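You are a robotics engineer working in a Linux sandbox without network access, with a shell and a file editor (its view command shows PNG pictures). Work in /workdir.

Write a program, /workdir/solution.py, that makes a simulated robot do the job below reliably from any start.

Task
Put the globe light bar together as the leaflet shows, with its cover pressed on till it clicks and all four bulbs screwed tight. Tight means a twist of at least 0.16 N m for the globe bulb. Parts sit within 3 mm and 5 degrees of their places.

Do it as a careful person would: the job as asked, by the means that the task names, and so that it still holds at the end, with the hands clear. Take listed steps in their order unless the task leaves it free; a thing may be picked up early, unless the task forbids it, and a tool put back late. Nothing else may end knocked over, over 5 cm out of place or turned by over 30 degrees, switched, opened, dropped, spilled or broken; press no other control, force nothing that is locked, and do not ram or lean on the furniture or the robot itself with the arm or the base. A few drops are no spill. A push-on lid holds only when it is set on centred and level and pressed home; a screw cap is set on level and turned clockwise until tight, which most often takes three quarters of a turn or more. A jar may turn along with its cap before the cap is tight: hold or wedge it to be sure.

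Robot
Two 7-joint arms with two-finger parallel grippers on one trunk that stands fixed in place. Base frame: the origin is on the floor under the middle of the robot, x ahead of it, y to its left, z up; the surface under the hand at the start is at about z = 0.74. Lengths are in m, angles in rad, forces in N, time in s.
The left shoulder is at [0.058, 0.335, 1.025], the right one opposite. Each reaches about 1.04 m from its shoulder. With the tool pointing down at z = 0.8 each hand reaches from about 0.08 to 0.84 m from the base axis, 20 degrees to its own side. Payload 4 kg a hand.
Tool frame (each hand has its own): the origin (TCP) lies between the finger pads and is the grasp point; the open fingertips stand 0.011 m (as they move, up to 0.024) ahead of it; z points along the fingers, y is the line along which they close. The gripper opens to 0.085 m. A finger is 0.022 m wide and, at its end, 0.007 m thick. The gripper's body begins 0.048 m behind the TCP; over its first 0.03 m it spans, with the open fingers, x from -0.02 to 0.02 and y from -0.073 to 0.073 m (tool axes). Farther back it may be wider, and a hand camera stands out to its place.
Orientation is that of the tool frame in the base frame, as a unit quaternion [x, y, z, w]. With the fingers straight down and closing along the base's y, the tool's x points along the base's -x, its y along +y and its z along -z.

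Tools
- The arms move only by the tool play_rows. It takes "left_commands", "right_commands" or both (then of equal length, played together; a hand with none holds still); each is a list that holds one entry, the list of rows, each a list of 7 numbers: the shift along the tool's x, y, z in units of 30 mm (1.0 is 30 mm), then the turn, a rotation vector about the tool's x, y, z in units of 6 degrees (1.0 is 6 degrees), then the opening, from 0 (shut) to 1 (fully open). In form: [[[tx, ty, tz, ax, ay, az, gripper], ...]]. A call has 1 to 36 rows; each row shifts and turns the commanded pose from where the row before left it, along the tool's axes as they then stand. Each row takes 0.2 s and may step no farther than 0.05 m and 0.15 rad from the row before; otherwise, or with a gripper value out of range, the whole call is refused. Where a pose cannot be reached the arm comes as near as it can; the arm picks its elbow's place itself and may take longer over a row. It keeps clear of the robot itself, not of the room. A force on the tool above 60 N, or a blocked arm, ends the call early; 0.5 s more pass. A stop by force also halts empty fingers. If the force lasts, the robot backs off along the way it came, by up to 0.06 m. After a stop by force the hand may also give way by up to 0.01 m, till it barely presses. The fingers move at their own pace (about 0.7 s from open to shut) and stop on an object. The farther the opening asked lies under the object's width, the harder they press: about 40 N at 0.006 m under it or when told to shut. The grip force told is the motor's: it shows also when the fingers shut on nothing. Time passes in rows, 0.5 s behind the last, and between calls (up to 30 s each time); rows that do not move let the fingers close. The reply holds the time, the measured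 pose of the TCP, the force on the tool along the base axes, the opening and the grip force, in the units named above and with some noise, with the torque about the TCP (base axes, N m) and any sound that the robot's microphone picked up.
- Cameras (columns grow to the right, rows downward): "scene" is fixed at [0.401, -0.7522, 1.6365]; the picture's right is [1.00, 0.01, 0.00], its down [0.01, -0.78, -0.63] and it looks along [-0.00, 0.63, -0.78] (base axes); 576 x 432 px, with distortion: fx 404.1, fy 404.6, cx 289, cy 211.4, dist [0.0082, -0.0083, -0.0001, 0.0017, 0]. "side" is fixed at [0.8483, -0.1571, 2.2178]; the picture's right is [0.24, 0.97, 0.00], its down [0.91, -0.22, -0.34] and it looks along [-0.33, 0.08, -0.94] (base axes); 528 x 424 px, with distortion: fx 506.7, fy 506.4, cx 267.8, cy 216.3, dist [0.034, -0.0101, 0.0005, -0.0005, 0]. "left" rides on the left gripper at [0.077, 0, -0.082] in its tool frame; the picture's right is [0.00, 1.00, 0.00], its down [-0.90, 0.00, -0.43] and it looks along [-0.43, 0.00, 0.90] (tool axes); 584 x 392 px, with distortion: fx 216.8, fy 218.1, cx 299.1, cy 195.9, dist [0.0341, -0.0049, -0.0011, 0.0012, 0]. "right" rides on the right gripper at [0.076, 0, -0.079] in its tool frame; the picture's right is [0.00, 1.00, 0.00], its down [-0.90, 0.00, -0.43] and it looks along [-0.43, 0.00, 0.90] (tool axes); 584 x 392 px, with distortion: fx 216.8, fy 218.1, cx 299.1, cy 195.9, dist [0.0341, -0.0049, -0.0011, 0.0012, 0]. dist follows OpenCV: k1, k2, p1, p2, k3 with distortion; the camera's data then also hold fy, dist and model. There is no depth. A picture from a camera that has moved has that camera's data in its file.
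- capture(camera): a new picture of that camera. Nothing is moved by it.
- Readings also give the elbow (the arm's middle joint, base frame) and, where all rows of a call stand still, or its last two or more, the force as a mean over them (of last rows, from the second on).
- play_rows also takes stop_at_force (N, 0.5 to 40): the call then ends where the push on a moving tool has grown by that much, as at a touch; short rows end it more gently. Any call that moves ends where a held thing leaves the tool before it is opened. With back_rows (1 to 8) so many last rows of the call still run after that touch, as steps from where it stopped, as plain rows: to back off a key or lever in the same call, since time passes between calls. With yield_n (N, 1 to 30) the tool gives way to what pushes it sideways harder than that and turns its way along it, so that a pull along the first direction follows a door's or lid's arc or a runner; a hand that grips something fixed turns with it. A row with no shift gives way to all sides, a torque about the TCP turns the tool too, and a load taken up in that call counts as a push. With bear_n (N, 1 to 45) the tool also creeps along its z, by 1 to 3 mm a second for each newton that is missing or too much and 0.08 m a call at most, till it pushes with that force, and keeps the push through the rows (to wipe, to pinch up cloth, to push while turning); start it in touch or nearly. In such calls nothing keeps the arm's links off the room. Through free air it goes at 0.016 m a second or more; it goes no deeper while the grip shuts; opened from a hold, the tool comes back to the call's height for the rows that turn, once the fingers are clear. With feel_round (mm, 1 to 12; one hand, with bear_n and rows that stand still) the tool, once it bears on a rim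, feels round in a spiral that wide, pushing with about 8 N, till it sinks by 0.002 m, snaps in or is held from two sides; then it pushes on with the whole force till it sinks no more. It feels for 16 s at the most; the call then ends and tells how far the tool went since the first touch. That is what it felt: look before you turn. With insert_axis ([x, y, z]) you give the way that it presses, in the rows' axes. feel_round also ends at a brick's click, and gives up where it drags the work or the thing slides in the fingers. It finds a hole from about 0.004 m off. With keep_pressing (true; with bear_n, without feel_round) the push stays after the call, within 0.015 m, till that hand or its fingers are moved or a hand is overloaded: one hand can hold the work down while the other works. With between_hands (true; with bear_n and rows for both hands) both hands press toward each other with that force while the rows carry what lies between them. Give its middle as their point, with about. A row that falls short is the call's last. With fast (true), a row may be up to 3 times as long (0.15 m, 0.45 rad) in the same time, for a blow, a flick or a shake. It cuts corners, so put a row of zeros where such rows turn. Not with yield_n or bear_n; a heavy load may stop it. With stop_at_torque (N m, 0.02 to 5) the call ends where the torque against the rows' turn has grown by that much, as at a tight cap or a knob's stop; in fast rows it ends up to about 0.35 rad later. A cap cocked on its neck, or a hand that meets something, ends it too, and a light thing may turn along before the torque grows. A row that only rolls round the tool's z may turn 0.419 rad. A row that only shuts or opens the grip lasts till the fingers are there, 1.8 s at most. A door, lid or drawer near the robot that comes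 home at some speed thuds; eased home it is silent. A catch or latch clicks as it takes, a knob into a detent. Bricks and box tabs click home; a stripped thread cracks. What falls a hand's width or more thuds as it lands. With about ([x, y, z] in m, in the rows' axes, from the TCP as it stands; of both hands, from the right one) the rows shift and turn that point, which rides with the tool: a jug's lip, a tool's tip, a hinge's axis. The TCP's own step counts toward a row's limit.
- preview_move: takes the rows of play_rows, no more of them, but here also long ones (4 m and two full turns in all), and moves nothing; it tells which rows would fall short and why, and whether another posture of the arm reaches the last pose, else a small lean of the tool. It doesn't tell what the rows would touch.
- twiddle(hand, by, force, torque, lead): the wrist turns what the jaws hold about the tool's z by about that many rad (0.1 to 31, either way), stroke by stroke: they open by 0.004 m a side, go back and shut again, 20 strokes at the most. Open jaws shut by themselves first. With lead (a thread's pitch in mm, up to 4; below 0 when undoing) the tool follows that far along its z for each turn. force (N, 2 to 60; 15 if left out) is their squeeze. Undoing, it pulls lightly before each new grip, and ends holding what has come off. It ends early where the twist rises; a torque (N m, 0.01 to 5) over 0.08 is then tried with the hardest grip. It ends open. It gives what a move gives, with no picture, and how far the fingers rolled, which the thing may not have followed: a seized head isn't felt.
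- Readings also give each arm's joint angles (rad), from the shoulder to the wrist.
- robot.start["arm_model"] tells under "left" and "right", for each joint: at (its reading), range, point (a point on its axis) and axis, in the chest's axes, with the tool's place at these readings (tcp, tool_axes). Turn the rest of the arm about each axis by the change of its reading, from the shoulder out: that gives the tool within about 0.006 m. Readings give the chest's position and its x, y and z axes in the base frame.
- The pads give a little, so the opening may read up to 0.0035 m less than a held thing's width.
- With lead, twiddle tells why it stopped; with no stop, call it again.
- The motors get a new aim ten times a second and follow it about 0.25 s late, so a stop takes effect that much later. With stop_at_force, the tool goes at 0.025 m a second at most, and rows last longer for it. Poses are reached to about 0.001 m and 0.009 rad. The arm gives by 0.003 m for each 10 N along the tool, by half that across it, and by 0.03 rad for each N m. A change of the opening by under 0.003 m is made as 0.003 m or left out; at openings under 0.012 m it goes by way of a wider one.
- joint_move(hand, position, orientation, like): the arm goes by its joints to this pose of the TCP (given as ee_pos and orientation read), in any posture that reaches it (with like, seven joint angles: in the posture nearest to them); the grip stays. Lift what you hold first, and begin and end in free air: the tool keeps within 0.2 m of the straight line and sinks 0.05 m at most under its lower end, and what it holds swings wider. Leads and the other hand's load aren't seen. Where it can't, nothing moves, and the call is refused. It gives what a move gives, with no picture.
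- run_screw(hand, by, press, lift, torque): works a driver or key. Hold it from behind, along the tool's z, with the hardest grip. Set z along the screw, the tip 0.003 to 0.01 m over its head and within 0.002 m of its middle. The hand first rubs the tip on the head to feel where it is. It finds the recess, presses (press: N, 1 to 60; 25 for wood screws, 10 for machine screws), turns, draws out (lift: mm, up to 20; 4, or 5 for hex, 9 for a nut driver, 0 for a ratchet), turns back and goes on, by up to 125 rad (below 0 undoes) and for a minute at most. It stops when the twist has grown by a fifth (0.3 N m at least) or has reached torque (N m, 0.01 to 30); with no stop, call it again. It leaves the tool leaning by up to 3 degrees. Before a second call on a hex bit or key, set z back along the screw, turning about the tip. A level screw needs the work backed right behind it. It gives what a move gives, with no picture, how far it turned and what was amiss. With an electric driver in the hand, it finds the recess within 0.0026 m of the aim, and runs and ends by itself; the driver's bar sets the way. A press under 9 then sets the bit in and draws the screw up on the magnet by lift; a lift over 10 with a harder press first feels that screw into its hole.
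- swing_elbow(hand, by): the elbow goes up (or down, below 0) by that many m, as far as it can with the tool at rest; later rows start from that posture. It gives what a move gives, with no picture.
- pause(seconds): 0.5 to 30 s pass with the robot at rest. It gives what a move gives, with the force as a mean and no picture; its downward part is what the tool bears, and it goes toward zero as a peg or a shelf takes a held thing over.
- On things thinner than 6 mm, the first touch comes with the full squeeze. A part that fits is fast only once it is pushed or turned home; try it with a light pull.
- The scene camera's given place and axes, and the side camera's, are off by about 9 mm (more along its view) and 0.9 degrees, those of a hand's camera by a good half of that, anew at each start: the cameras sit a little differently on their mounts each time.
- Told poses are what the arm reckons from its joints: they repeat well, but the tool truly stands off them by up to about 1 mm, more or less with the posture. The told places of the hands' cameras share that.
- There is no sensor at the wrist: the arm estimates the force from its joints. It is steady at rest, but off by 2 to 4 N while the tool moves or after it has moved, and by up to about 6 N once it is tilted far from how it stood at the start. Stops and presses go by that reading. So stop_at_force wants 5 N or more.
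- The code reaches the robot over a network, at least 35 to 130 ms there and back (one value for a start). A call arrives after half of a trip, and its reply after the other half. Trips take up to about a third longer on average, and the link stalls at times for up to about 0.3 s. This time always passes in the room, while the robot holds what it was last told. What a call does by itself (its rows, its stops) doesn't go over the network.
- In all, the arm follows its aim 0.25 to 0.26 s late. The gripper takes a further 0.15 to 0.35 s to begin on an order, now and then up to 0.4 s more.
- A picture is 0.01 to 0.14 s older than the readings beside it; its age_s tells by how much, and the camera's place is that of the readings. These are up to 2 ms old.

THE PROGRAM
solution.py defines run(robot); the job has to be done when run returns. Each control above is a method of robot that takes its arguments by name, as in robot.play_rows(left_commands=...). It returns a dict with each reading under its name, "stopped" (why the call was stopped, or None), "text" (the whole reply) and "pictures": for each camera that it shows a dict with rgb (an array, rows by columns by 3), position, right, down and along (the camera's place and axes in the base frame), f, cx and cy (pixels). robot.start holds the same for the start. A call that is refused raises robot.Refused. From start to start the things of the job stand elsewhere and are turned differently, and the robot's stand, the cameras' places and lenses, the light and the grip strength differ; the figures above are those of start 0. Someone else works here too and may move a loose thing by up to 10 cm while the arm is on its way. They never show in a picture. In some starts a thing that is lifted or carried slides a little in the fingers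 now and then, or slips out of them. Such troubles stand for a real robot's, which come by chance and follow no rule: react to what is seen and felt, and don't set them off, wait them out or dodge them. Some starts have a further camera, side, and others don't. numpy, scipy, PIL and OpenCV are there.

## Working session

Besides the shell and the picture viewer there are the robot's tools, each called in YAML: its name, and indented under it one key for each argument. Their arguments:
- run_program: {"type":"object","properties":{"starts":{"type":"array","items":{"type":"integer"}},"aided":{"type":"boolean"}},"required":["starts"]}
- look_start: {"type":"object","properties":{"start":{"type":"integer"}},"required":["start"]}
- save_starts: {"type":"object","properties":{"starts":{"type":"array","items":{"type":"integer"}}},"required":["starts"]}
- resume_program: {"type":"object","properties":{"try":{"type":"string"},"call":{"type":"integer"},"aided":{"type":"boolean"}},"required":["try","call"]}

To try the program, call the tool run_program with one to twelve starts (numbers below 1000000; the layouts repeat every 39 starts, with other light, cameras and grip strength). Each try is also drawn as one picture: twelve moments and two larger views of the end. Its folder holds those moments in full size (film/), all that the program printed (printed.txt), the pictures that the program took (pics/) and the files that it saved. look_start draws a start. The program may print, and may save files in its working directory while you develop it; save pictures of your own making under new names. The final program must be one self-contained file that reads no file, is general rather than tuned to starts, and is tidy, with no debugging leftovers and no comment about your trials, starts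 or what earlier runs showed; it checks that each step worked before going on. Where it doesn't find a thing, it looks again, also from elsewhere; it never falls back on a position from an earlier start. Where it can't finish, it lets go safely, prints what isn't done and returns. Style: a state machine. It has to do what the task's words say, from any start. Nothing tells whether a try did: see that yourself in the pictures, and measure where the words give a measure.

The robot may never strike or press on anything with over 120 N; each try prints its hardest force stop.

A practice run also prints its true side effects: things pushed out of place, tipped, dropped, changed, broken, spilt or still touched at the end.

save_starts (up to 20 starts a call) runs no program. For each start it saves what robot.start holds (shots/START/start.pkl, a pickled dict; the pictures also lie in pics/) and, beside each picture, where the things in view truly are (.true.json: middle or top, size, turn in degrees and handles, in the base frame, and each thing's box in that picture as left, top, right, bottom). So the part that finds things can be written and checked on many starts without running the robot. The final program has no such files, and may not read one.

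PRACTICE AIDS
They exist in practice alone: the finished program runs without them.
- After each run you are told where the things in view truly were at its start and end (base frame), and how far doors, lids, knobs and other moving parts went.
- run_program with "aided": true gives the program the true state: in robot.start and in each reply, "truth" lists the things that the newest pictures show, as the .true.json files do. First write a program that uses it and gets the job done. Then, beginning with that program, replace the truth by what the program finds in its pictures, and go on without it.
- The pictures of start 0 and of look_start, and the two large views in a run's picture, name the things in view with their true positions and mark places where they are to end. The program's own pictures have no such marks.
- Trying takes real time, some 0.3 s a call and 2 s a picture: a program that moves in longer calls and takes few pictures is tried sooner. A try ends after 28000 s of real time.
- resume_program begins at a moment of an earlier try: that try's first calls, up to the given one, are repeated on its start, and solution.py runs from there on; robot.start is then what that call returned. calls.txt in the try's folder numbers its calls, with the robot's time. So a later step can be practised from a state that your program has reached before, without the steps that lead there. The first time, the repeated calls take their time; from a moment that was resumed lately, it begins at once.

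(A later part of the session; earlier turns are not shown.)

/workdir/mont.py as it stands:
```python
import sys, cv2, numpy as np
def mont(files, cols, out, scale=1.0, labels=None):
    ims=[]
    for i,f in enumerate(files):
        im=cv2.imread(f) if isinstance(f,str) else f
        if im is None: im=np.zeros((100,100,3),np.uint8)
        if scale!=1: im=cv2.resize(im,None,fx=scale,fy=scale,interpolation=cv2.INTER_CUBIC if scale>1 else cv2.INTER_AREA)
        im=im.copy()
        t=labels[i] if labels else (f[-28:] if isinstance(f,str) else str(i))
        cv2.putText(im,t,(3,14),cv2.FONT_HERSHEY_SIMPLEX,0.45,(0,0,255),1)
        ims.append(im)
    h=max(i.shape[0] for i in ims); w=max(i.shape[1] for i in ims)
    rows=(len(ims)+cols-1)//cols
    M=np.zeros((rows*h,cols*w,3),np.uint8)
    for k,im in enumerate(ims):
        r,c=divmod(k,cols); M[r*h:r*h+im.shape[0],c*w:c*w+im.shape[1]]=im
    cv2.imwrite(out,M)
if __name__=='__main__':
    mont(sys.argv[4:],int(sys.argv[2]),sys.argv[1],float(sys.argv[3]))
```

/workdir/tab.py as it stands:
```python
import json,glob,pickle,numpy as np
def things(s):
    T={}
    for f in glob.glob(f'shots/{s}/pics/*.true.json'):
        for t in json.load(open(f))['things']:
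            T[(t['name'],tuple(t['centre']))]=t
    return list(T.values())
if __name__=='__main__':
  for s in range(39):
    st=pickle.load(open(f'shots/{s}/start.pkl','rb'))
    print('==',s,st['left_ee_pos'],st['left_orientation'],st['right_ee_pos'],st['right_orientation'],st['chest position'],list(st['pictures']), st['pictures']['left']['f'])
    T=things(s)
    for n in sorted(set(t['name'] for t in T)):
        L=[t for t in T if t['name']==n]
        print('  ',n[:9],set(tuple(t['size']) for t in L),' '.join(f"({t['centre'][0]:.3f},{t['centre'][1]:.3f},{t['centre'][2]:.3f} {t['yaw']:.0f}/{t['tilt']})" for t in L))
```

```bash
cd /workdir; python3 tab.py | grep '==' | cut -c1-220 | sed 's/\[0.0, 1.0, 0.0, 0.0\]//g' | awk '{print}' | sed "s/'//g" | tail -24; python3 - <<'E'
import cv2
im=cv2.imread('shots/4/pics/000_scene.png')
cv2.imwrite('v/a.png',cv2.resize(im[10:260,260:530],None,fx=5,fy=5,interpolation=cv2.INTER_CUBIC))
E
python3 mont.py v/b.png 6 0.55 $(for i in $(seq 9 38); do echo shots/$i/pics/000_side.png; done)
```

```text
== 15 [0.479, 0.2568, 1.0592]  [0.5138, -0.1776, 1.0044]  [-0.0001, 0.0001, 1.0247] [scene, right, left, side] 216.8
== 16 [0.513, 0.1794, 1.0131] [0.0, 1.0, 0.0, 0.001] [0.4894, -0.2365, 1.0356] [0.001, 1.0, 0.0, 0.001] [-0.0003, -0.0001, 1.0249] [scene, right, left, side] 216.8
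== 17 [0.4472, 0.1072, 1.0592] [0.0, 1.0, -0.001, -0.001] [0.4906, -0.2343, 0.9917] [0.004, 1.0, -0.001, 0.001] [-0.0001, 0.0001, 1.0248] [scene, right, left, side] 216.8
== 18 [0.5211, 0.1545, 0.9819]  [0.4944, -0.226, 1.0098] [0.003, 1.0, 0.0, 0.0] [-0.0001, 0.0001, 1.0247] [scene, right, left, side] 216.8
== 19 [0.4812, 0.2521, 1.0541]  [0.5187, -0.1637, 1.0314] [0.001, 1.0, 0.0, 0.0] [0.0001, -0.0, 1.0248] [scene, right, left, side] 216.8
== 20 [0.5121, 0.4182, 1.0166]  [0.3745, -0.0357, 1.0607] [0.001, 1.0, -0.001, -0.001] [0.0, 0.0001, 1.0249] [scene, right, left, side] 216.8
== 21 [0.4276, 0.1689, 1.0571]  [0.4801, -0.255, 1.0526] [0.001, 1.0, 0.0, 0.0] [-0.0001, 0.0001, 1.0249] [scene, right, left, side] 216.8
== 22 [0.4927, 0.2295, 0.9999] [-0.001, 1.0, -0.001, 0.001] [0.4787, -0.2571, 1.0464] [0.0, 1.0, -0.001, -0.001] [0.0, -0.0, 1.0249] [scene, right, left, side] 216.8
== 23 [0.481, 0.4023, 1.066]  [0.4432, -0.1212, 1.0678] [0.001, 1.0, 0.0, -0.001] [0.0002, 0.0001, 1.0247] [scene, right, left, side] 216.8
== 24 [0.438, 0.1386, 1.081]  [0.4376, -0.1411, 1.0578]  [-0.0, -0.0001, 1.0249] [scene, right, left, side] 216.8
== 25 [0.4156, 0.1969, 1.0753]  [0.4349, -0.1501, 1.0502] [0.001, 1.0, 0.001, 0.001] [-0.0002, 0.0001, 1.0249] [scene, right, left, side] 216.8
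== 26 [0.5028, 0.2065, 1.0339] [0.0, 1.0, -0.001, 0.0] [0.4882, -0.2376, 1.0005] [0.0, 1.0, 0.0, 0.002] [0.0001, 0.0001, 1.025] [scene, right, left, side] 216.8
== 27 [0.4978, 0.2911, 1.0199]  [0.4468, -0.1082, 1.0714]  [0.0001, -0.0001, 1.0248] [scene, right, left, side] 216.8
== 28 [0.4896, 0.3914, 0.9973] [-0.001, 1.0, 0.0, 0.0] [0.4442, -0.1195, 1.0574] [0.0, 1.0, 0.001, 0.001] [-0.0001, -0.0, 1.0249] [scene, right, left, side] 216.8
== 29 [0.515, 0.1723, 1.0117] [0.0, 1.0, 0.001, 0.0] [0.5242, -0.345, 0.9884] [0.001, 1.0, 0.0, 0.001] [0.0001, -0.0001, 1.0249] [scene, right, left, side] 216.8
== 30 [0.5015, 0.209, 1.037] [0.001, 1.0, -0.001, 0.0] [0.4339, -0.1521, 1.0511] [0.0, 1.0, 0.001, 0.001] [0.0, 0.0, 1.0247] [scene, right, left, side] 216.8
== 31 [0.5384, 0.3174, 1.0148] [0.001, 1.0, 0.0, 0.0] [0.516, -0.1697, 1.0346]  [-0.0, -0.0, 1.0249] [scene, right, left, side] 216.8
== 32 [0.4265, 0.1717, 1.083]  [0.509, -0.3251, 1.0164] [0.001, 1.0, 0.0, 0.0] [0.0001, 0.0, 1.0246] [scene, right, left, side] 216.8
== 33 [0.5053, 0.2001, 1.0281] [0.0, 1.0, 0.0, 0.001] [0.501, -0.2115, 1.0302] [0.001, 1.0, 0.0, 0.001] [0.0001, -0.0001, 1.0247] [scene, right, left, side] 216.8
== 34 [0.5651, 0.5161, 0.9995] [0.0, 1.0, 0.0, 0.001] [0.4587, -0.0256, 0.9898]  [-0.0, -0.0, 1.0248] [scene, right, left, side] 216.8
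== 35 [0.5622, 0.3647, 1.0069] [0.0, 1.0, 0.0, 0.001] [0.3746, -0.0345, 1.0619] [-0.001, 1.0, 0.0, 0.0] [-0.0001, 0.0001, 1.0247] [scene, right, left, side] 216.8
== 36 [0.5103, 0.1869, 0.995]  [0.4162, -0.1962, 1.088] [0.0, 1.0, 0.0, 0.001] [-0.0001, 0.0001, 1.0247] [scene, right, left, side] 216.8
== 37 [0.4281, 0.1673, 1.0746]  [0.527, -0.2566, 0.9929] [0.0, 1.0, 0.001, 0.0] [0.0001, 0.0001, 1.0248] [scene, right, left, side] 216.8
== 38 [0.4444, 0.116, 1.0838] [-0.001, 1.0, -0.001, 0.0] [0.4685, -0.2757, 1.0263] [0.001, 1.0, 0.001, 0.0] [0.0, -0.0001, 1.0249] [scene, right, left, side] 216.8
```

View /workdir/v/a.png

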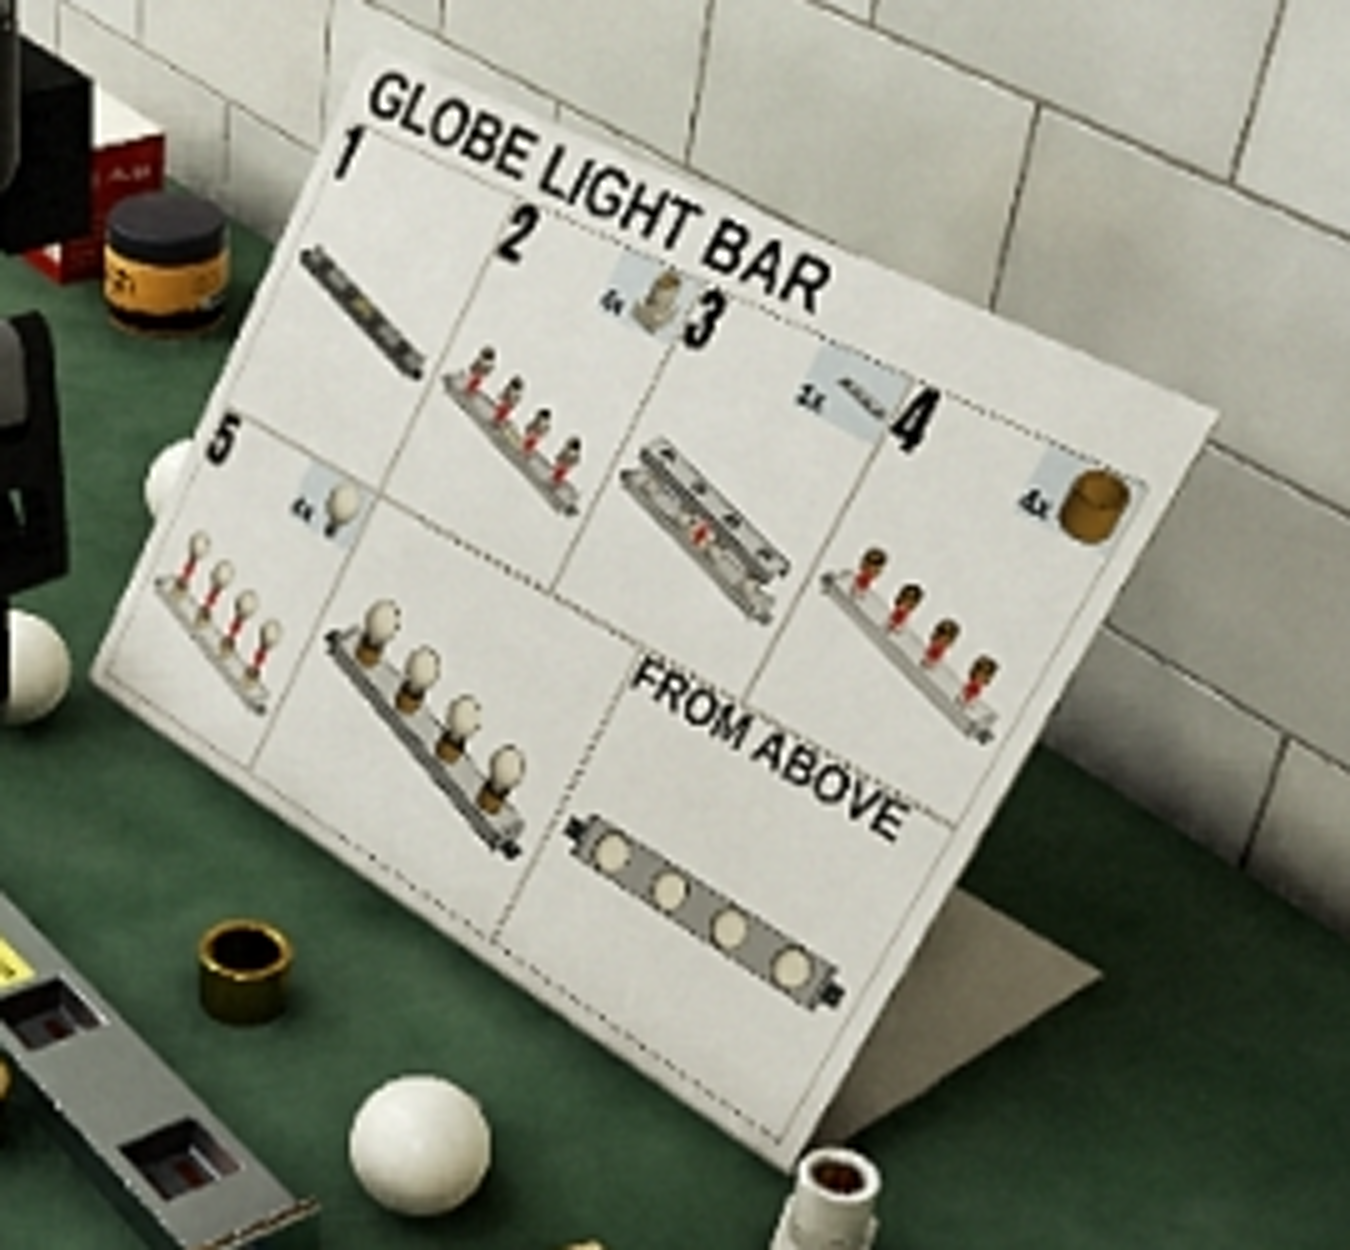

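View /workdir/v/b.png

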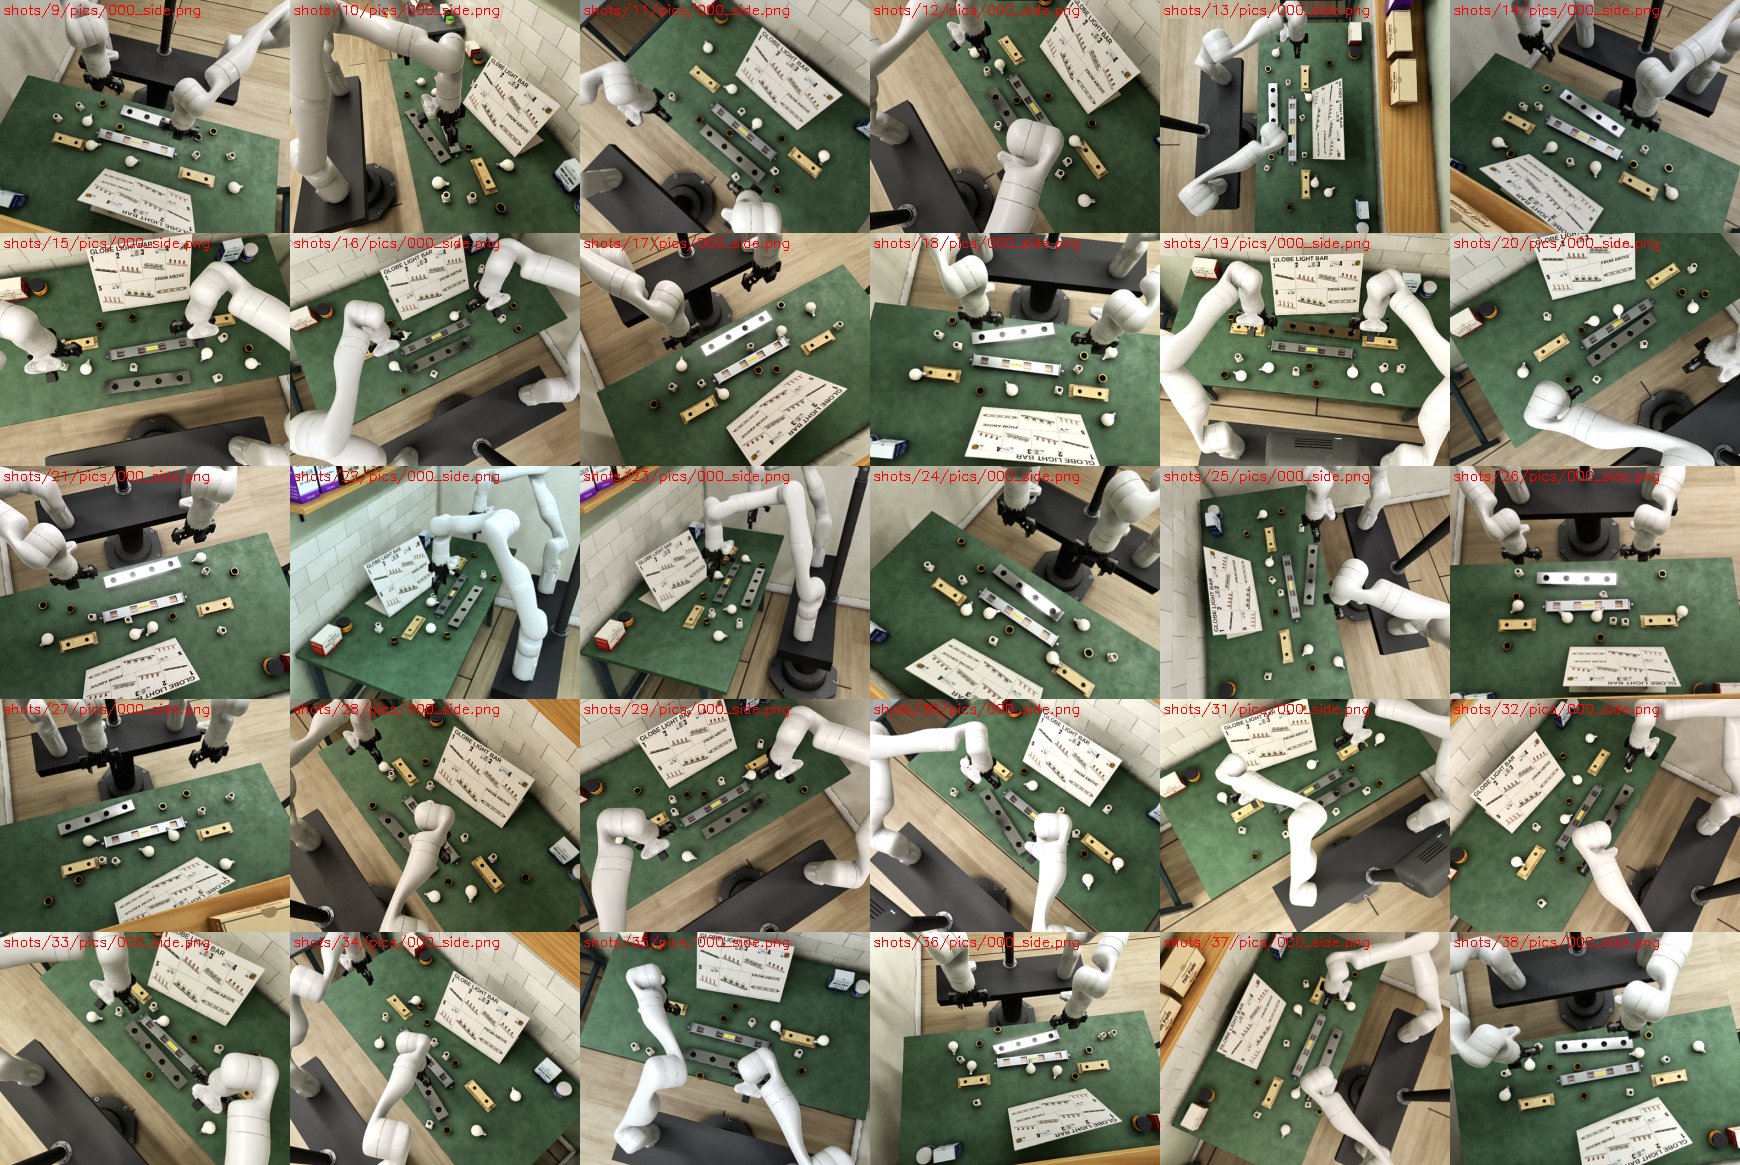

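```bash
cd /workdir; cat > plotlay.py <<'E'
import json,glob,pickle,numpy as np,cv2
from tab import things
from mont import mont
ims=[]
S=260
def P(x,y): return (int(215-y*S),int(290-x*S))
for s in range(39):
    im=np.full((290,430,3),255,np.uint8)
    for t in things(s):
        x,y,z=t['centre'];n=t['name'];a=np.radians(t['yaw'])
        if n.startswith('globe'):
            cv2.circle(im,P(x,y),6,(0,0,255) if t['tilt']!=69 else (120,120,120),-1); cv2.line(im,P(x,y),P(x+.05*np.cos(a),y+.05*np.sin(a)),(0,0,0),1)
        elif n.startswith('brass'): cv2.circle(im,P(x,y),4,(0,160,220),2)
        else:
            l,w=t['size'][0]/2,t['size'][1]/2
            pts=[P(x+i*l*np.cos(a)-j*w*np.sin(a),y+i*l*np.sin(a)+j*w*np.cos(a)) for i,j in((1,1),(1,-1),(-1,-1),(-1,1))]
            cv2.polylines(im,[np.array(pts)],True,(255,0,0) if n.startswith('porc') else (0,0,0),1)
    for yy in(.335,-.335): cv2.circle(im,P(.058,yy),3,(0,150,0),-1); cv2.circle(im,P(.058,yy),int(.8*S),(200,230,200),1)
    cv2.rectangle(im,(0,0),(429,289),(0,0,0),1)
    ims.append(im)
mont(ims[:20],4,'v/a.png');mont(ims[20:],4,'v/b.png',labels=[str(i) for i in range(20,39)])
E
python3 plotlay.py; python3 tab.py | grep -v -e == -e brass -e chrome -e globe -e porcel -e 'light b' | sort | cut -c1-100; python3 tab.py | grep -o '[-0-9]*/[0-9]*)' | cut -d/ -f2 | sort | uniq -c;  python3 tab.py | grep -o '{[^}]*}' | sort | uniq -c
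```

```text
   wire nut  {(0.068, 0.068, 0.056)} (0.877,0.476,0.768 -92/0)
   wire nut  {(0.077, 0.068, 0.016)} (0.877,0.476,0.792 -92/0)
    371 0)
      2 101)
      1 124)
    135 69)
      1 71)
      1 75)
      3 93)
      2 94)
      5 95)
      1 96)
      1 97)
      2 98)
      2 99)
     39 {(0.032, 0.032, 0.044)}
     39 {(0.036, 0.036, 0.026)}
     39 {(0.05, 0.05, 0.077)}
      1 {(0.068, 0.068, 0.056)}
      1 {(0.077, 0.068, 0.016)}
     39 {(0.372, 0.056, 0.021)}
     18 {(0.42, 0.193, 0.265)}
```

View /workdir/v/a.png

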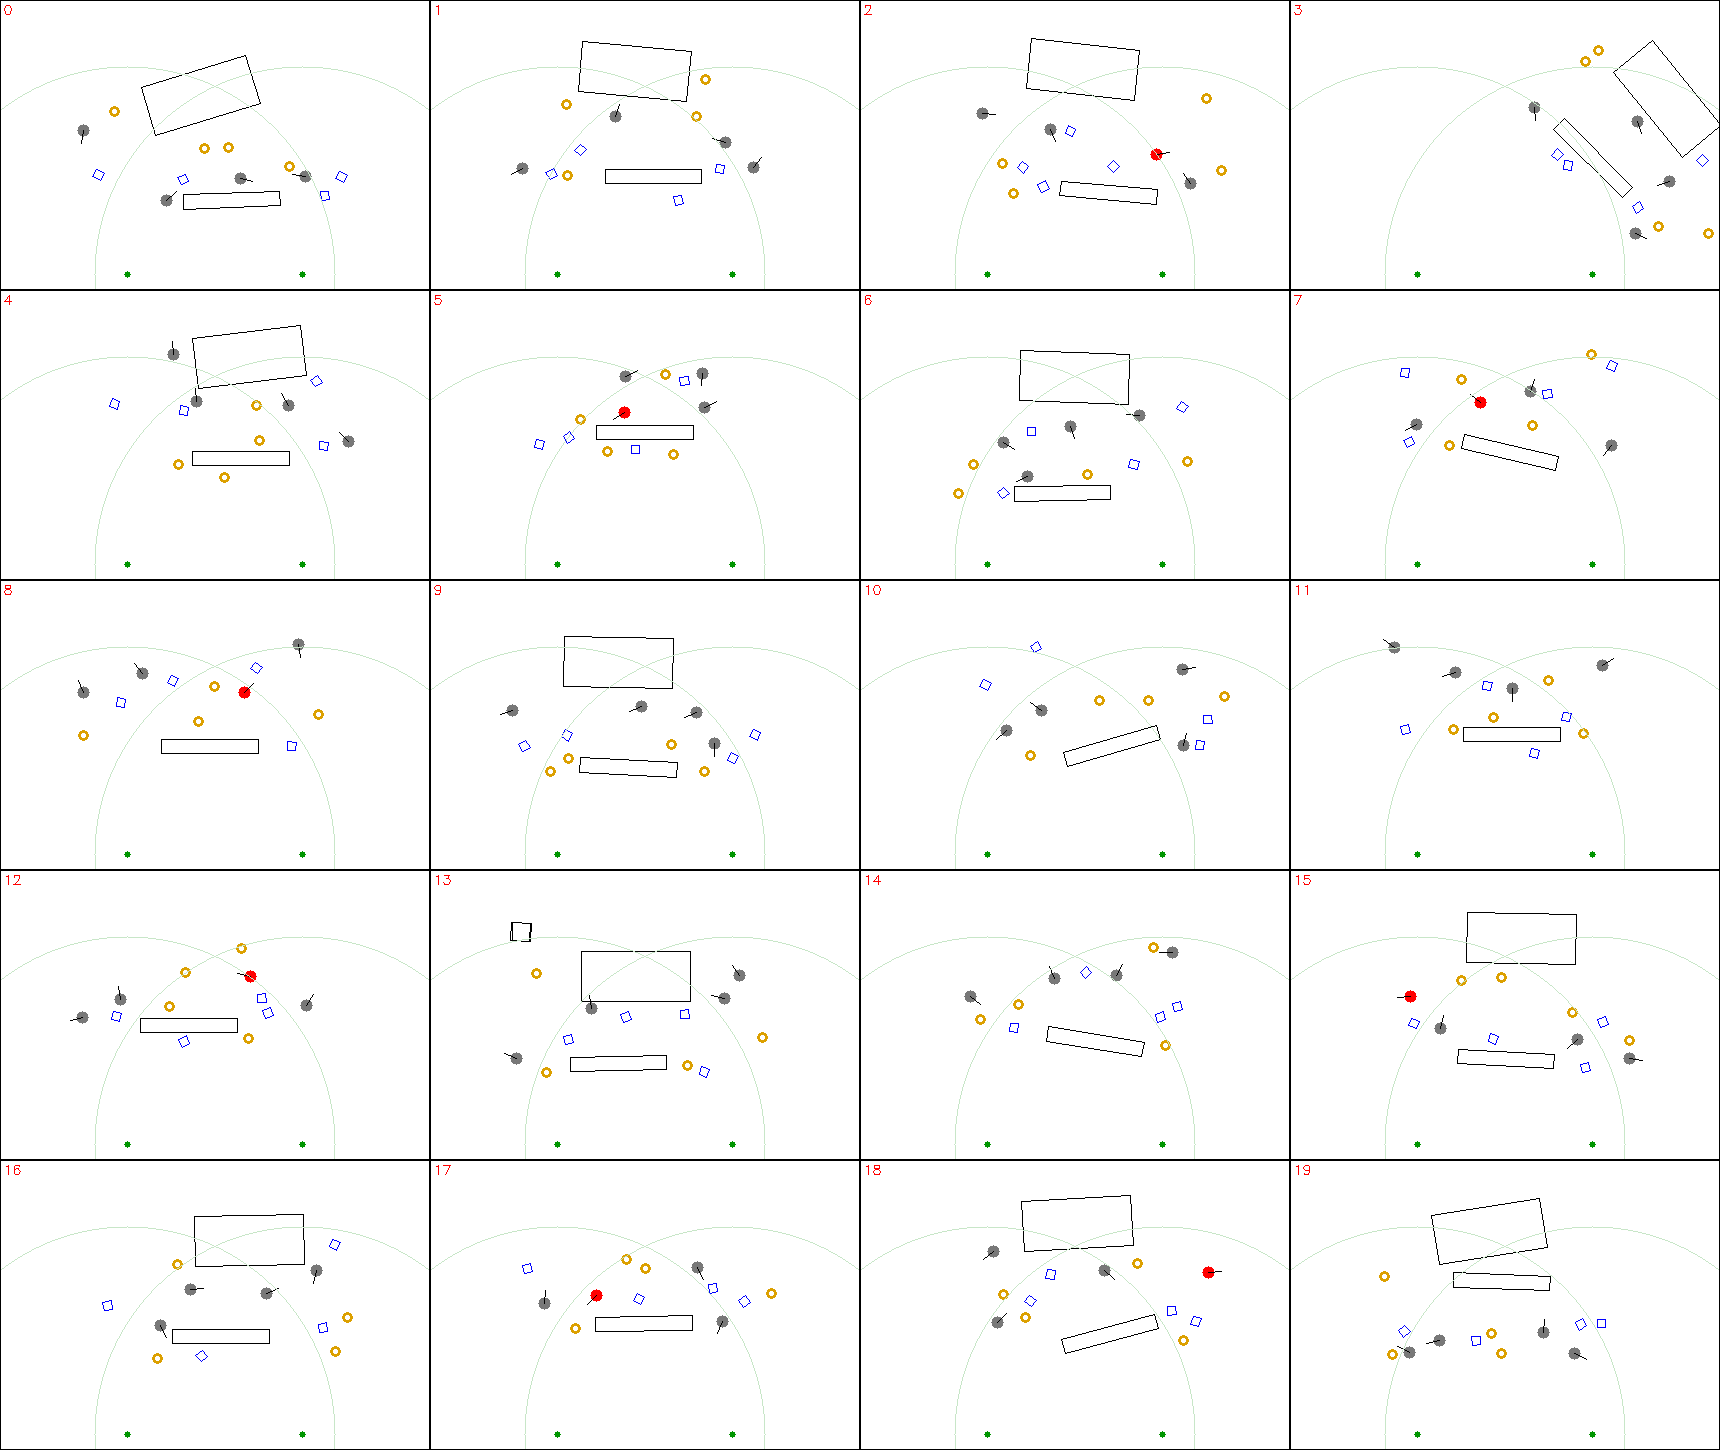

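View /workdir/v/b.png

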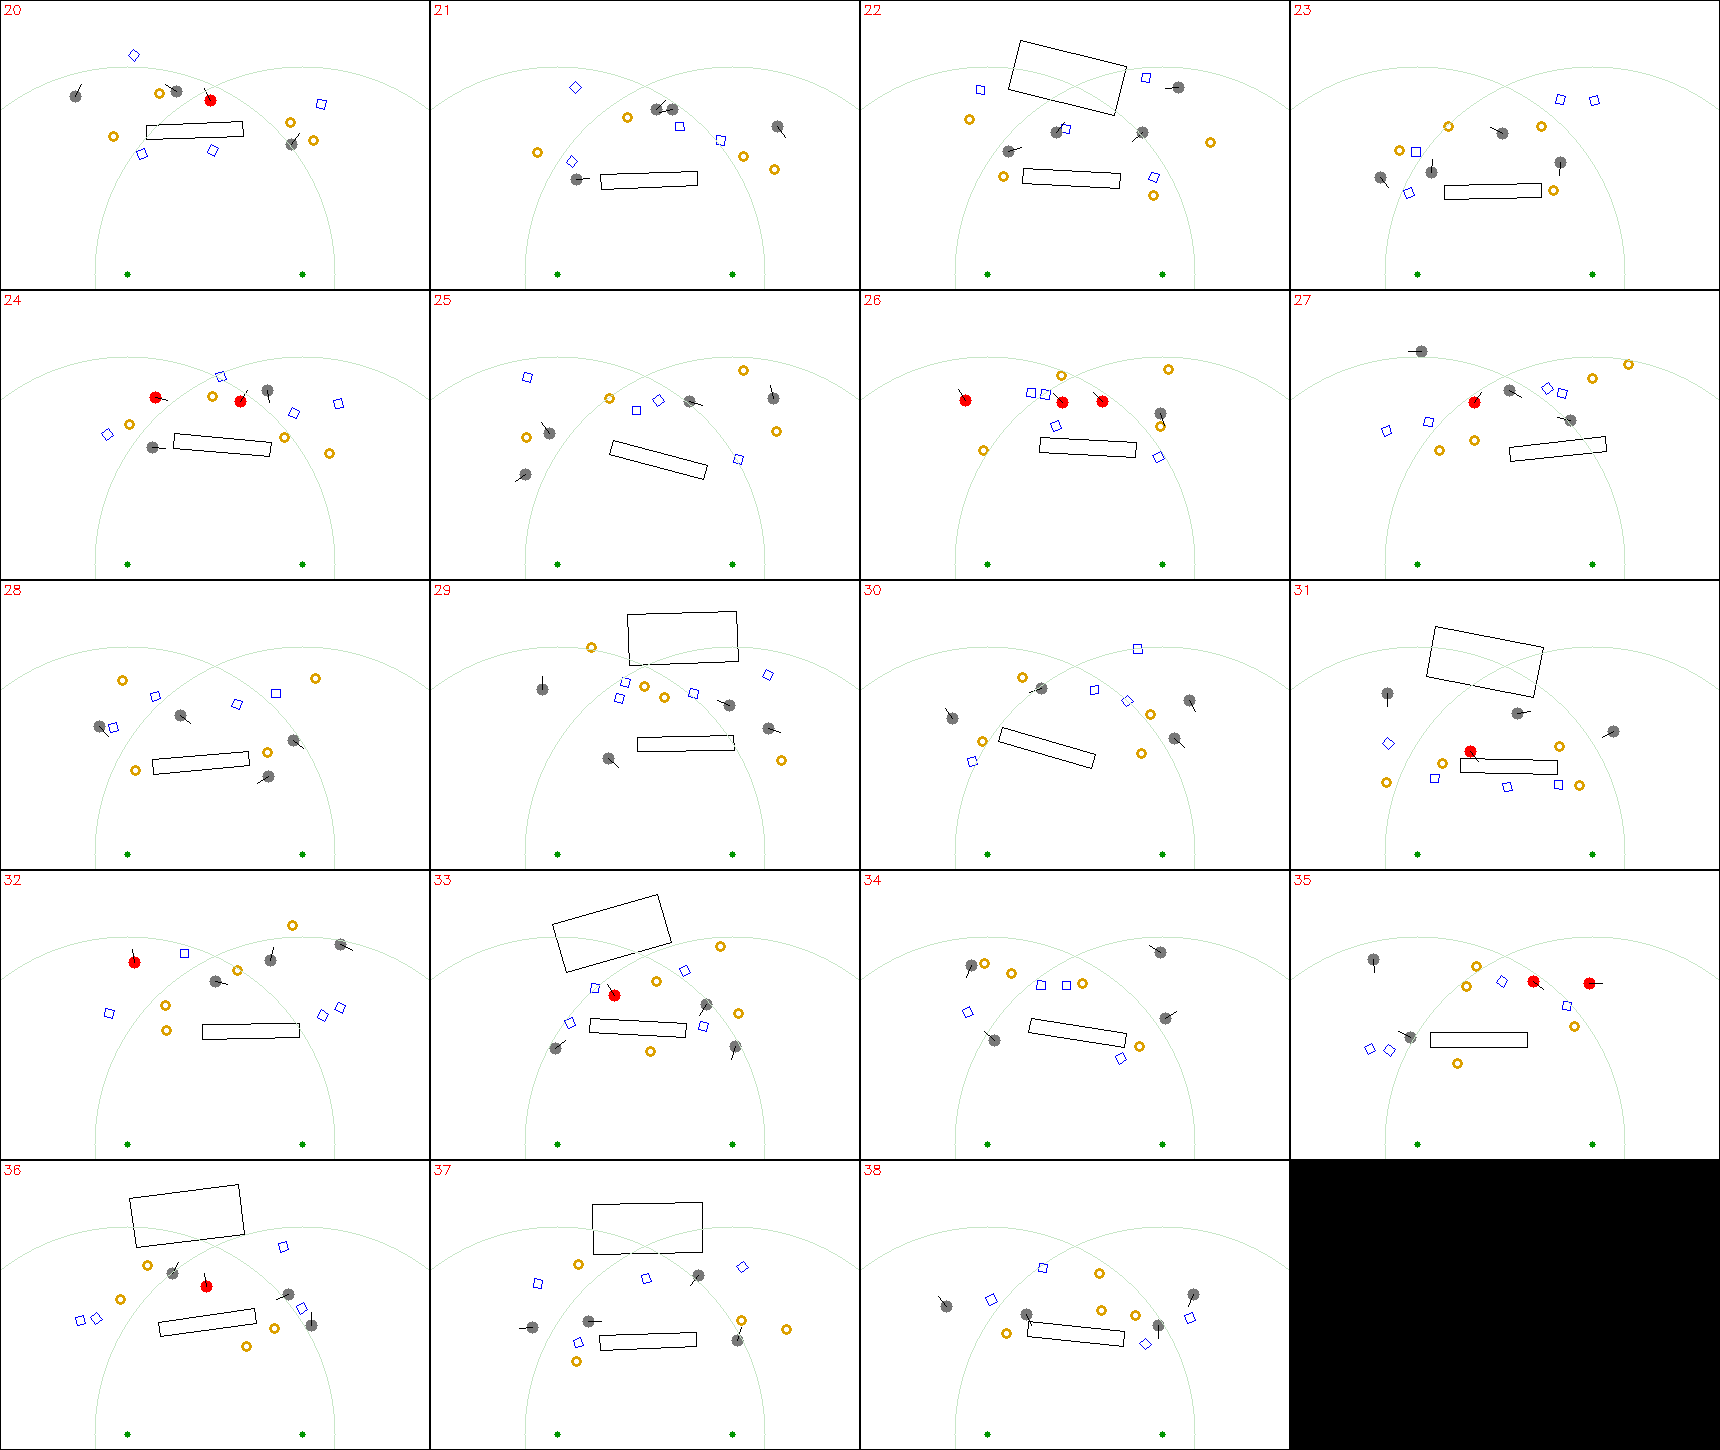

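```bash
cd /workdir; cat > dev.py <<'E'
import numpy as np, pickle, time
from scipy.spatial.transform import Rotation as Rot
def down(yaw=0.0, pitch=0.0):
    # tool z down; yaw about base z; pitch about tool y
    return Rot.from_euler('z',yaw).as_matrix()@np.diag([-1.,1,-1])@Rot.from_euler('y',pitch).as_matrix()
class Dev:
    def __init__(s,robot):
        s.r=robot; s.last=robot.start; s.g={'left':1.0,'right':1.0}; s.n=0
    def pose(s,h):
        return np.array(s.last[h+'_ee_pos']), Rot.from_quat(s.last[h+'_orientation']).as_matrix()
    def rows(s,h,p1,R1,g=None,step=0.04,ang=0.13):
        p0,R0=s.pose(h); g=s.g[h] if g is None else g; s.g[h]=g
        R1=R0 if R1 is None else R1
        rv=Rot.from_matrix(R0.T@R1).as_rotvec(); d=np.array(p1)-p0
        n=int(max(1,np.ceil(np.linalg.norm(d)/step),np.ceil(np.linalg.norm(rv)/ang)))
        out=[]
        for i in range(n):
            R=R0@Rot.from_rotvec(rv*i/n).as_matrix()
            out.append([*(R.T@d/n/0.03),*(np.degrees(rv/n)/6),g])
        return [[float(v) for v in r] for r in out]
    def play(s,h,rows,**k):
        for i in range(0,len(rows),36):
            s.last=s.r.play_rows(**{h+'_commands':[rows[i:i+36]]},**k)
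            if s.last['stopped']: print('STOP',s.last['stopped']); break
        return s.last
    def go(s,h,p,R=None,g=None,step=0.04,ang=0.13,**k):
        r=s.play(h,s.rows(h,p,R,g,step,ang),**k)
        p1,R1=s.pose(h)
        print('go',h,np.round(p,4),'err',np.round((p1-p)*1000,1),'' if R is None else np.round(np.degrees(Rot.from_matrix(R.T@R1).as_rotvec()),2),'F',r[h+'_wrist_force'],'gap',r[h+'_finger_gap'],r[h+'_grip_force'],'t',r['time'])
        return r
    def grip(s,h,g):
        s.g[h]=g; r=s.play(h,[[0,0,0,0,0,0,g]]); print('grip',g,r[h+'_finger_gap'],r[h+'_grip_force'],r['time']); return r
    def snap(s,cam,tag=''):
        r=s.r.capture(camera=cam); s.n+=1
        pickle.dump(dict(r),open(f'snap_{s.n:02d}{tag}.pkl','wb'))
        return r
E
cat > solution.py <<'E'
import sys; sys.path.insert(0,'/workdir')
from dev import *
def run(robot):
    d=Dev(robot)
    print([k for k in robot.start], robot.start.get('truth'))
    print([a for a in dir(robot) if not a.startswith('_')])
    t=time.time()
    r=d.go('left',[0.45,0.35,1.0],down(0))
    print(time.time()-t, r['text'], list(r), list(r['pictures']))
    r=d.go('right',[0.52,-0.17,0.86],down(0,0.0))
    t=time.time();r=d.snap('right');print(time.time()-t, r['text'],list(r))
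    d.go('right',[0.50,-0.17,0.80],down(0,0.0)); d.snap('right')
    d.go('right',[0.50,-0.33,0.83],down(0,0.0)); d.snap('right')
    d.go('right',[0.56,-0.35,0.81],down(0,0.0)); d.snap('right')
    d.go('right',[0.44,-0.45,0.82],down(0,0.0)); d.snap('right')
    d.go('right',[0.40,-0.45,0.81],down(0,0.5)); d.snap('right')
    d.go('right',[0.40,-0.33,0.85],down(0,0.0))
    d.go('right',[0.37,-0.25,0.80],down(1.57,-0.6)); d.snap('right')
    d.go('right',[0.40,-0.2,0.95],down(0,0.0))
    print(robot.preview_move(right_commands=[d.rows('right',[0.9,-0.2,0.95],down(0,0.0))])['text'])
    d.go('right',[0.60,0.05,0.95],down(0,-0.4)); d.snap('right')
E
```

```text
(no output)
```

run_program:
  starts: [0]
  aided: true

```text
start 0: the program ran to its end; ended at 20 s after 20 calls; force stops 0; side effects: none; picture: runs/004_start0/film.png
truly, at the start (base frame, m): porcelain lampholder middle [0.443, 0.448, 0.762], turned 153.0 degrees; brass sleeve middle [0.545, 0.042, 0.753], turned 93.0 degrees; porcelain lampholder middle [0.425, 0.122, 0.762], turned 24.0 degrees; brass sleeve middle [0.685, 0.386, 0.753], turned -73.0 degrees; porcelain lampholder middle [0.363, -0.423, 0.762], turned -175.0 degrees; brass sleeve middle [0.547, -0.051, 0.753], turned 144.0 degrees; porcelain lampholder middle [0.435, -0.487, 0.762], turned 61.0 degrees; brass sleeve middle [0.474, -0.285, 0.753], turned 102.0 degrees; chrome cover middle [0.345, -0.065, 0.75], turned -88.0 degrees; globe bulb middle [0.346, 0.185, 0.76], turned -49.0 degrees; globe bulb middle [0.613, 0.504, 0.76], turned 168.0 degrees; globe bulb middle [0.428, -0.097, 0.76], turned -103.0 degrees; globe bulb middle [0.435, -0.348, 0.76], turned 81.0 degrees; light bar leaflet middle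 [0.747, 0.055, 0.873], turned -73.0 degrees
truly, at the end (base frame, m): porcelain lampholder middle [0.443, 0.448, 0.762], turned 153.0 degrees; brass sleeve middle [0.545, 0.042, 0.753], turned 93.0 degrees; porcelain lampholder middle [0.425, 0.122, 0.762], turned 24.0 degrees; brass sleeve middle [0.685, 0.386, 0.753], turned -73.0 degrees; porcelain lampholder middle [0.363, -0.423, 0.762], turned -175.0 degrees; brass sleeve middle [0.547, -0.051, 0.753], turned 144.0 degrees; porcelain lampholder middle [0.435, -0.487, 0.762], turned 61.0 degrees; brass sleeve middle [0.474, -0.285, 0.753], turned 102.0 degrees; chrome cover middle [0.345, -0.065, 0.75], turned -88.0 degrees; globe bulb middle [0.346, 0.185, 0.76], turned -49.0 degrees; globe bulb middle [0.613, 0.504, 0.76], turned 168.0 degrees; globe bulb middle [0.428, -0.097, 0.76], turned -103.0 degrees; globe bulb middle [0.435, -0.348, 0.76], turned 81.0 degrees; light bar leaflet middle [0.747, 0.055, 0.873], turned -73.0 degrees
002, 0.0]
left_wrist_force: [-0.4, -1.1, -1.1]
left_ft_torque: [0.16, -0.04, -0.08]
left_finger_gap: 0.0853
left_grip_force: 0.0
left_joint angles: [-0.665, 0.346, -0.813, 1.712, 0.265, 1.197, 2.925]
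left_elbow: [0.1641, 0.4209, 1.4222]
right_ee_pos: [0.4396, -0.1347, 1.0827]
right_orientation: [0.0, 1.0, 0.0, 0.0]
right_wrist_force: [0.1, -0.2, 0.8]
right_ft_torque: [0.0, -0.01, 0.04]
right_finger_gap: 0.0853
right_grip_force: 0.1
right_joint angles: [0.054, 0.335, -0.604, 1.396, 0.188, 1.468, 2.491]
right_elbow: [0.1951, -0.3289, 1.4232]
left joints allow a turn about the tool's z of: [1.047, -6.283]
chest position: [0.0001, 0.0001, 1.0248]
chest axes: [[1.0, 0.0, 0.0], [0.0, 1.0, 0.0], [0.0, 0.0, 1.0]] ['stopped', 'text', 'time', 'left_ee_pos', 'left_orientation', 'left_wrist_force', 'left_ft_torque', 'left_finger_gap', 'left_grip_force', 'left_joint angles', 'left_elbow', 'right_ee_pos', 'right_orientation', 'right_wrist_force', 'right_ft_torque', 'right_finger_gap', 'right_grip_force', 'right_joint angles', 'right_elbow', "left joints allow a turn about the tool's z of", 'chest position', 'chest axes', 'truth', 'pictures'] []
go right [ 0.52 -0.17  0.86] err [ 0.4  0.1 -0.1] [0.   0.11 0.  ] F [-0.9, -1.1, 1.0] gap 0.0853 0.0 t 3.1
0.6394815444946289 taken ['stopped', 'text', 'taken', 'truth', 'pictures']
go right [ 0.5  -0.17  0.8 ] err [-0.6 -0.2 -0.2] [0.   0.   0.11] F [-1.4, -0.1, 0.5] gap 0.0853 0.0 t 4.2
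go right [ 0.5  -0.33  0.83] err [0.5 0.4 0. ] [-0.23 -0.11  0.  ] F [-0.4, -0.7, -1.0] gap 0.0853 0.1 t 5.8
go right [ 0.56 -0.35  0.81] err [-0.1 -1.  -0.5] [-0.11  0.23  0.  ] F [1.1, -1.7, 0.0] gap 0.0853 0.1 t 6.8
go right [ 0.44 -0.45  0.82] err [-0.2  0.6  1.1] [ 0.   -0.34  0.  ] F [-0.5, -0.1, -0.8] gap 0.0853 0.1 t 8.3
go right [ 0.4  -0.45  0.81] err [0.2 0.6 0.4] [0.22 0.06 0.06] F [0.6, -2.6, -0.6] gap 0.0853 0.2 t 9.7
go right [ 0.4  -0.33  0.85] err [-1.1 -0.2 -0.8] [ 0.11 -0.23  0.11] F [0.7, -0.4, -2.1] gap 0.0853 0.0 t 11.1
go right [ 0.37 -0.25  0.8 ] err [  4.1 -11.8   7.5] [ 3.95  4.31 13.36] F [-1.1, 0.4, 0.4] gap 0.0853 0.0 t 15.0
go right [ 0.4  -0.2   0.95] err [-0.6  0.4  1.1] [-0.11  0.11 -0.11] F [0.3, -1.4, -0.1] gap 0.0853 0.1 t 17.9
right hand would fall short: row 10, 11, 12, 13 (row 10: joint 4 at its end (1 is at the shoulder); short by 0.039 m and 0.0 rad; no clear posture reaches the last pose from here)
go right [0.6  0.05 0.95] err [-0.1  0.5  0.2] [0.36 0.07 0.04] F [-0.9, -1.1, 0.3] gap 0.0853 0.1 t 20.3
```

```bash
cd /workdir; ls runs/004_start0 runs/004_start0/*/ | head -70 | tr '\n' ' '; head -c 1500 runs/004_start0/printed.txt | cut -c1-600; cat runs/004_start0/calls.txt | head -5 | cut -c1-200; python3 mont.py v/a.png 2 1.6 $(ls runs/004_start0/pics/*right.png | sed -n 2,7p)
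```

```text
runs/004_start0: calls.txt film film.png pics printed.txt snap_01.pkl snap_02.pkl snap_03.pkl snap_04.pkl snap_05.pkl snap_06.pkl snap_07.pkl snap_08.pkl solution.py  runs/004_start0/film/: 00_0s.png 01_0s.png 02_6s.png 03_6s.png 04_6s.png 05_11s.png 06_11s.png 07_18s.png 08_18s.png 09_18s.png 10_20s.png 11_20s.png  runs/004_start0/pics/: 000_left.json 000_left.png 000_right.json 000_right.png 000_scene.json 000_scene.png 000_side.json 000_side.png 003_right.json 003_right.png 005_right.json 005_right.png 008_right.json 008_right.png 010_right.json 010_right.png 012_right.json 012_right.png 014_right.json 014_right.png 018_right.json 018_right.png 023_right.json 023_right.png ['stopped', 'text', 'time', 'left_ee_pos', 'left_orientation', 'left_wrist_force', 'left_ft_torque', 'left_finger_gap', 'left_grip_force', 'left_joint angles', 'left_elbow', 'right_ee_pos', 'right_orientation', 'right_wrist_force', 'right_ft_torque', 'right_finger_gap', 'right_grip_force', 'right_joint angles', 'right_elbow', 'chest position', 'chest axes', 'truth', 'pictures', 'arm_model'] [{'name': 'porcelain lampholder', 'centre': [0.443, 0.448, 0.762], 'size': [0.032, 0.032, 0.044], 'yaw': 153.0, 'tilt': 0, 'foot_top_z': [0.74, 0.784]}, {'name': 'brass sleeve', 'centre': [0.545, 0.042, 0.7
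1 1.4 s play_rows
2 3.1 s play_rows
3 3.2 s capture
4 4.2 s play_rows
5 4.2 s capture
```

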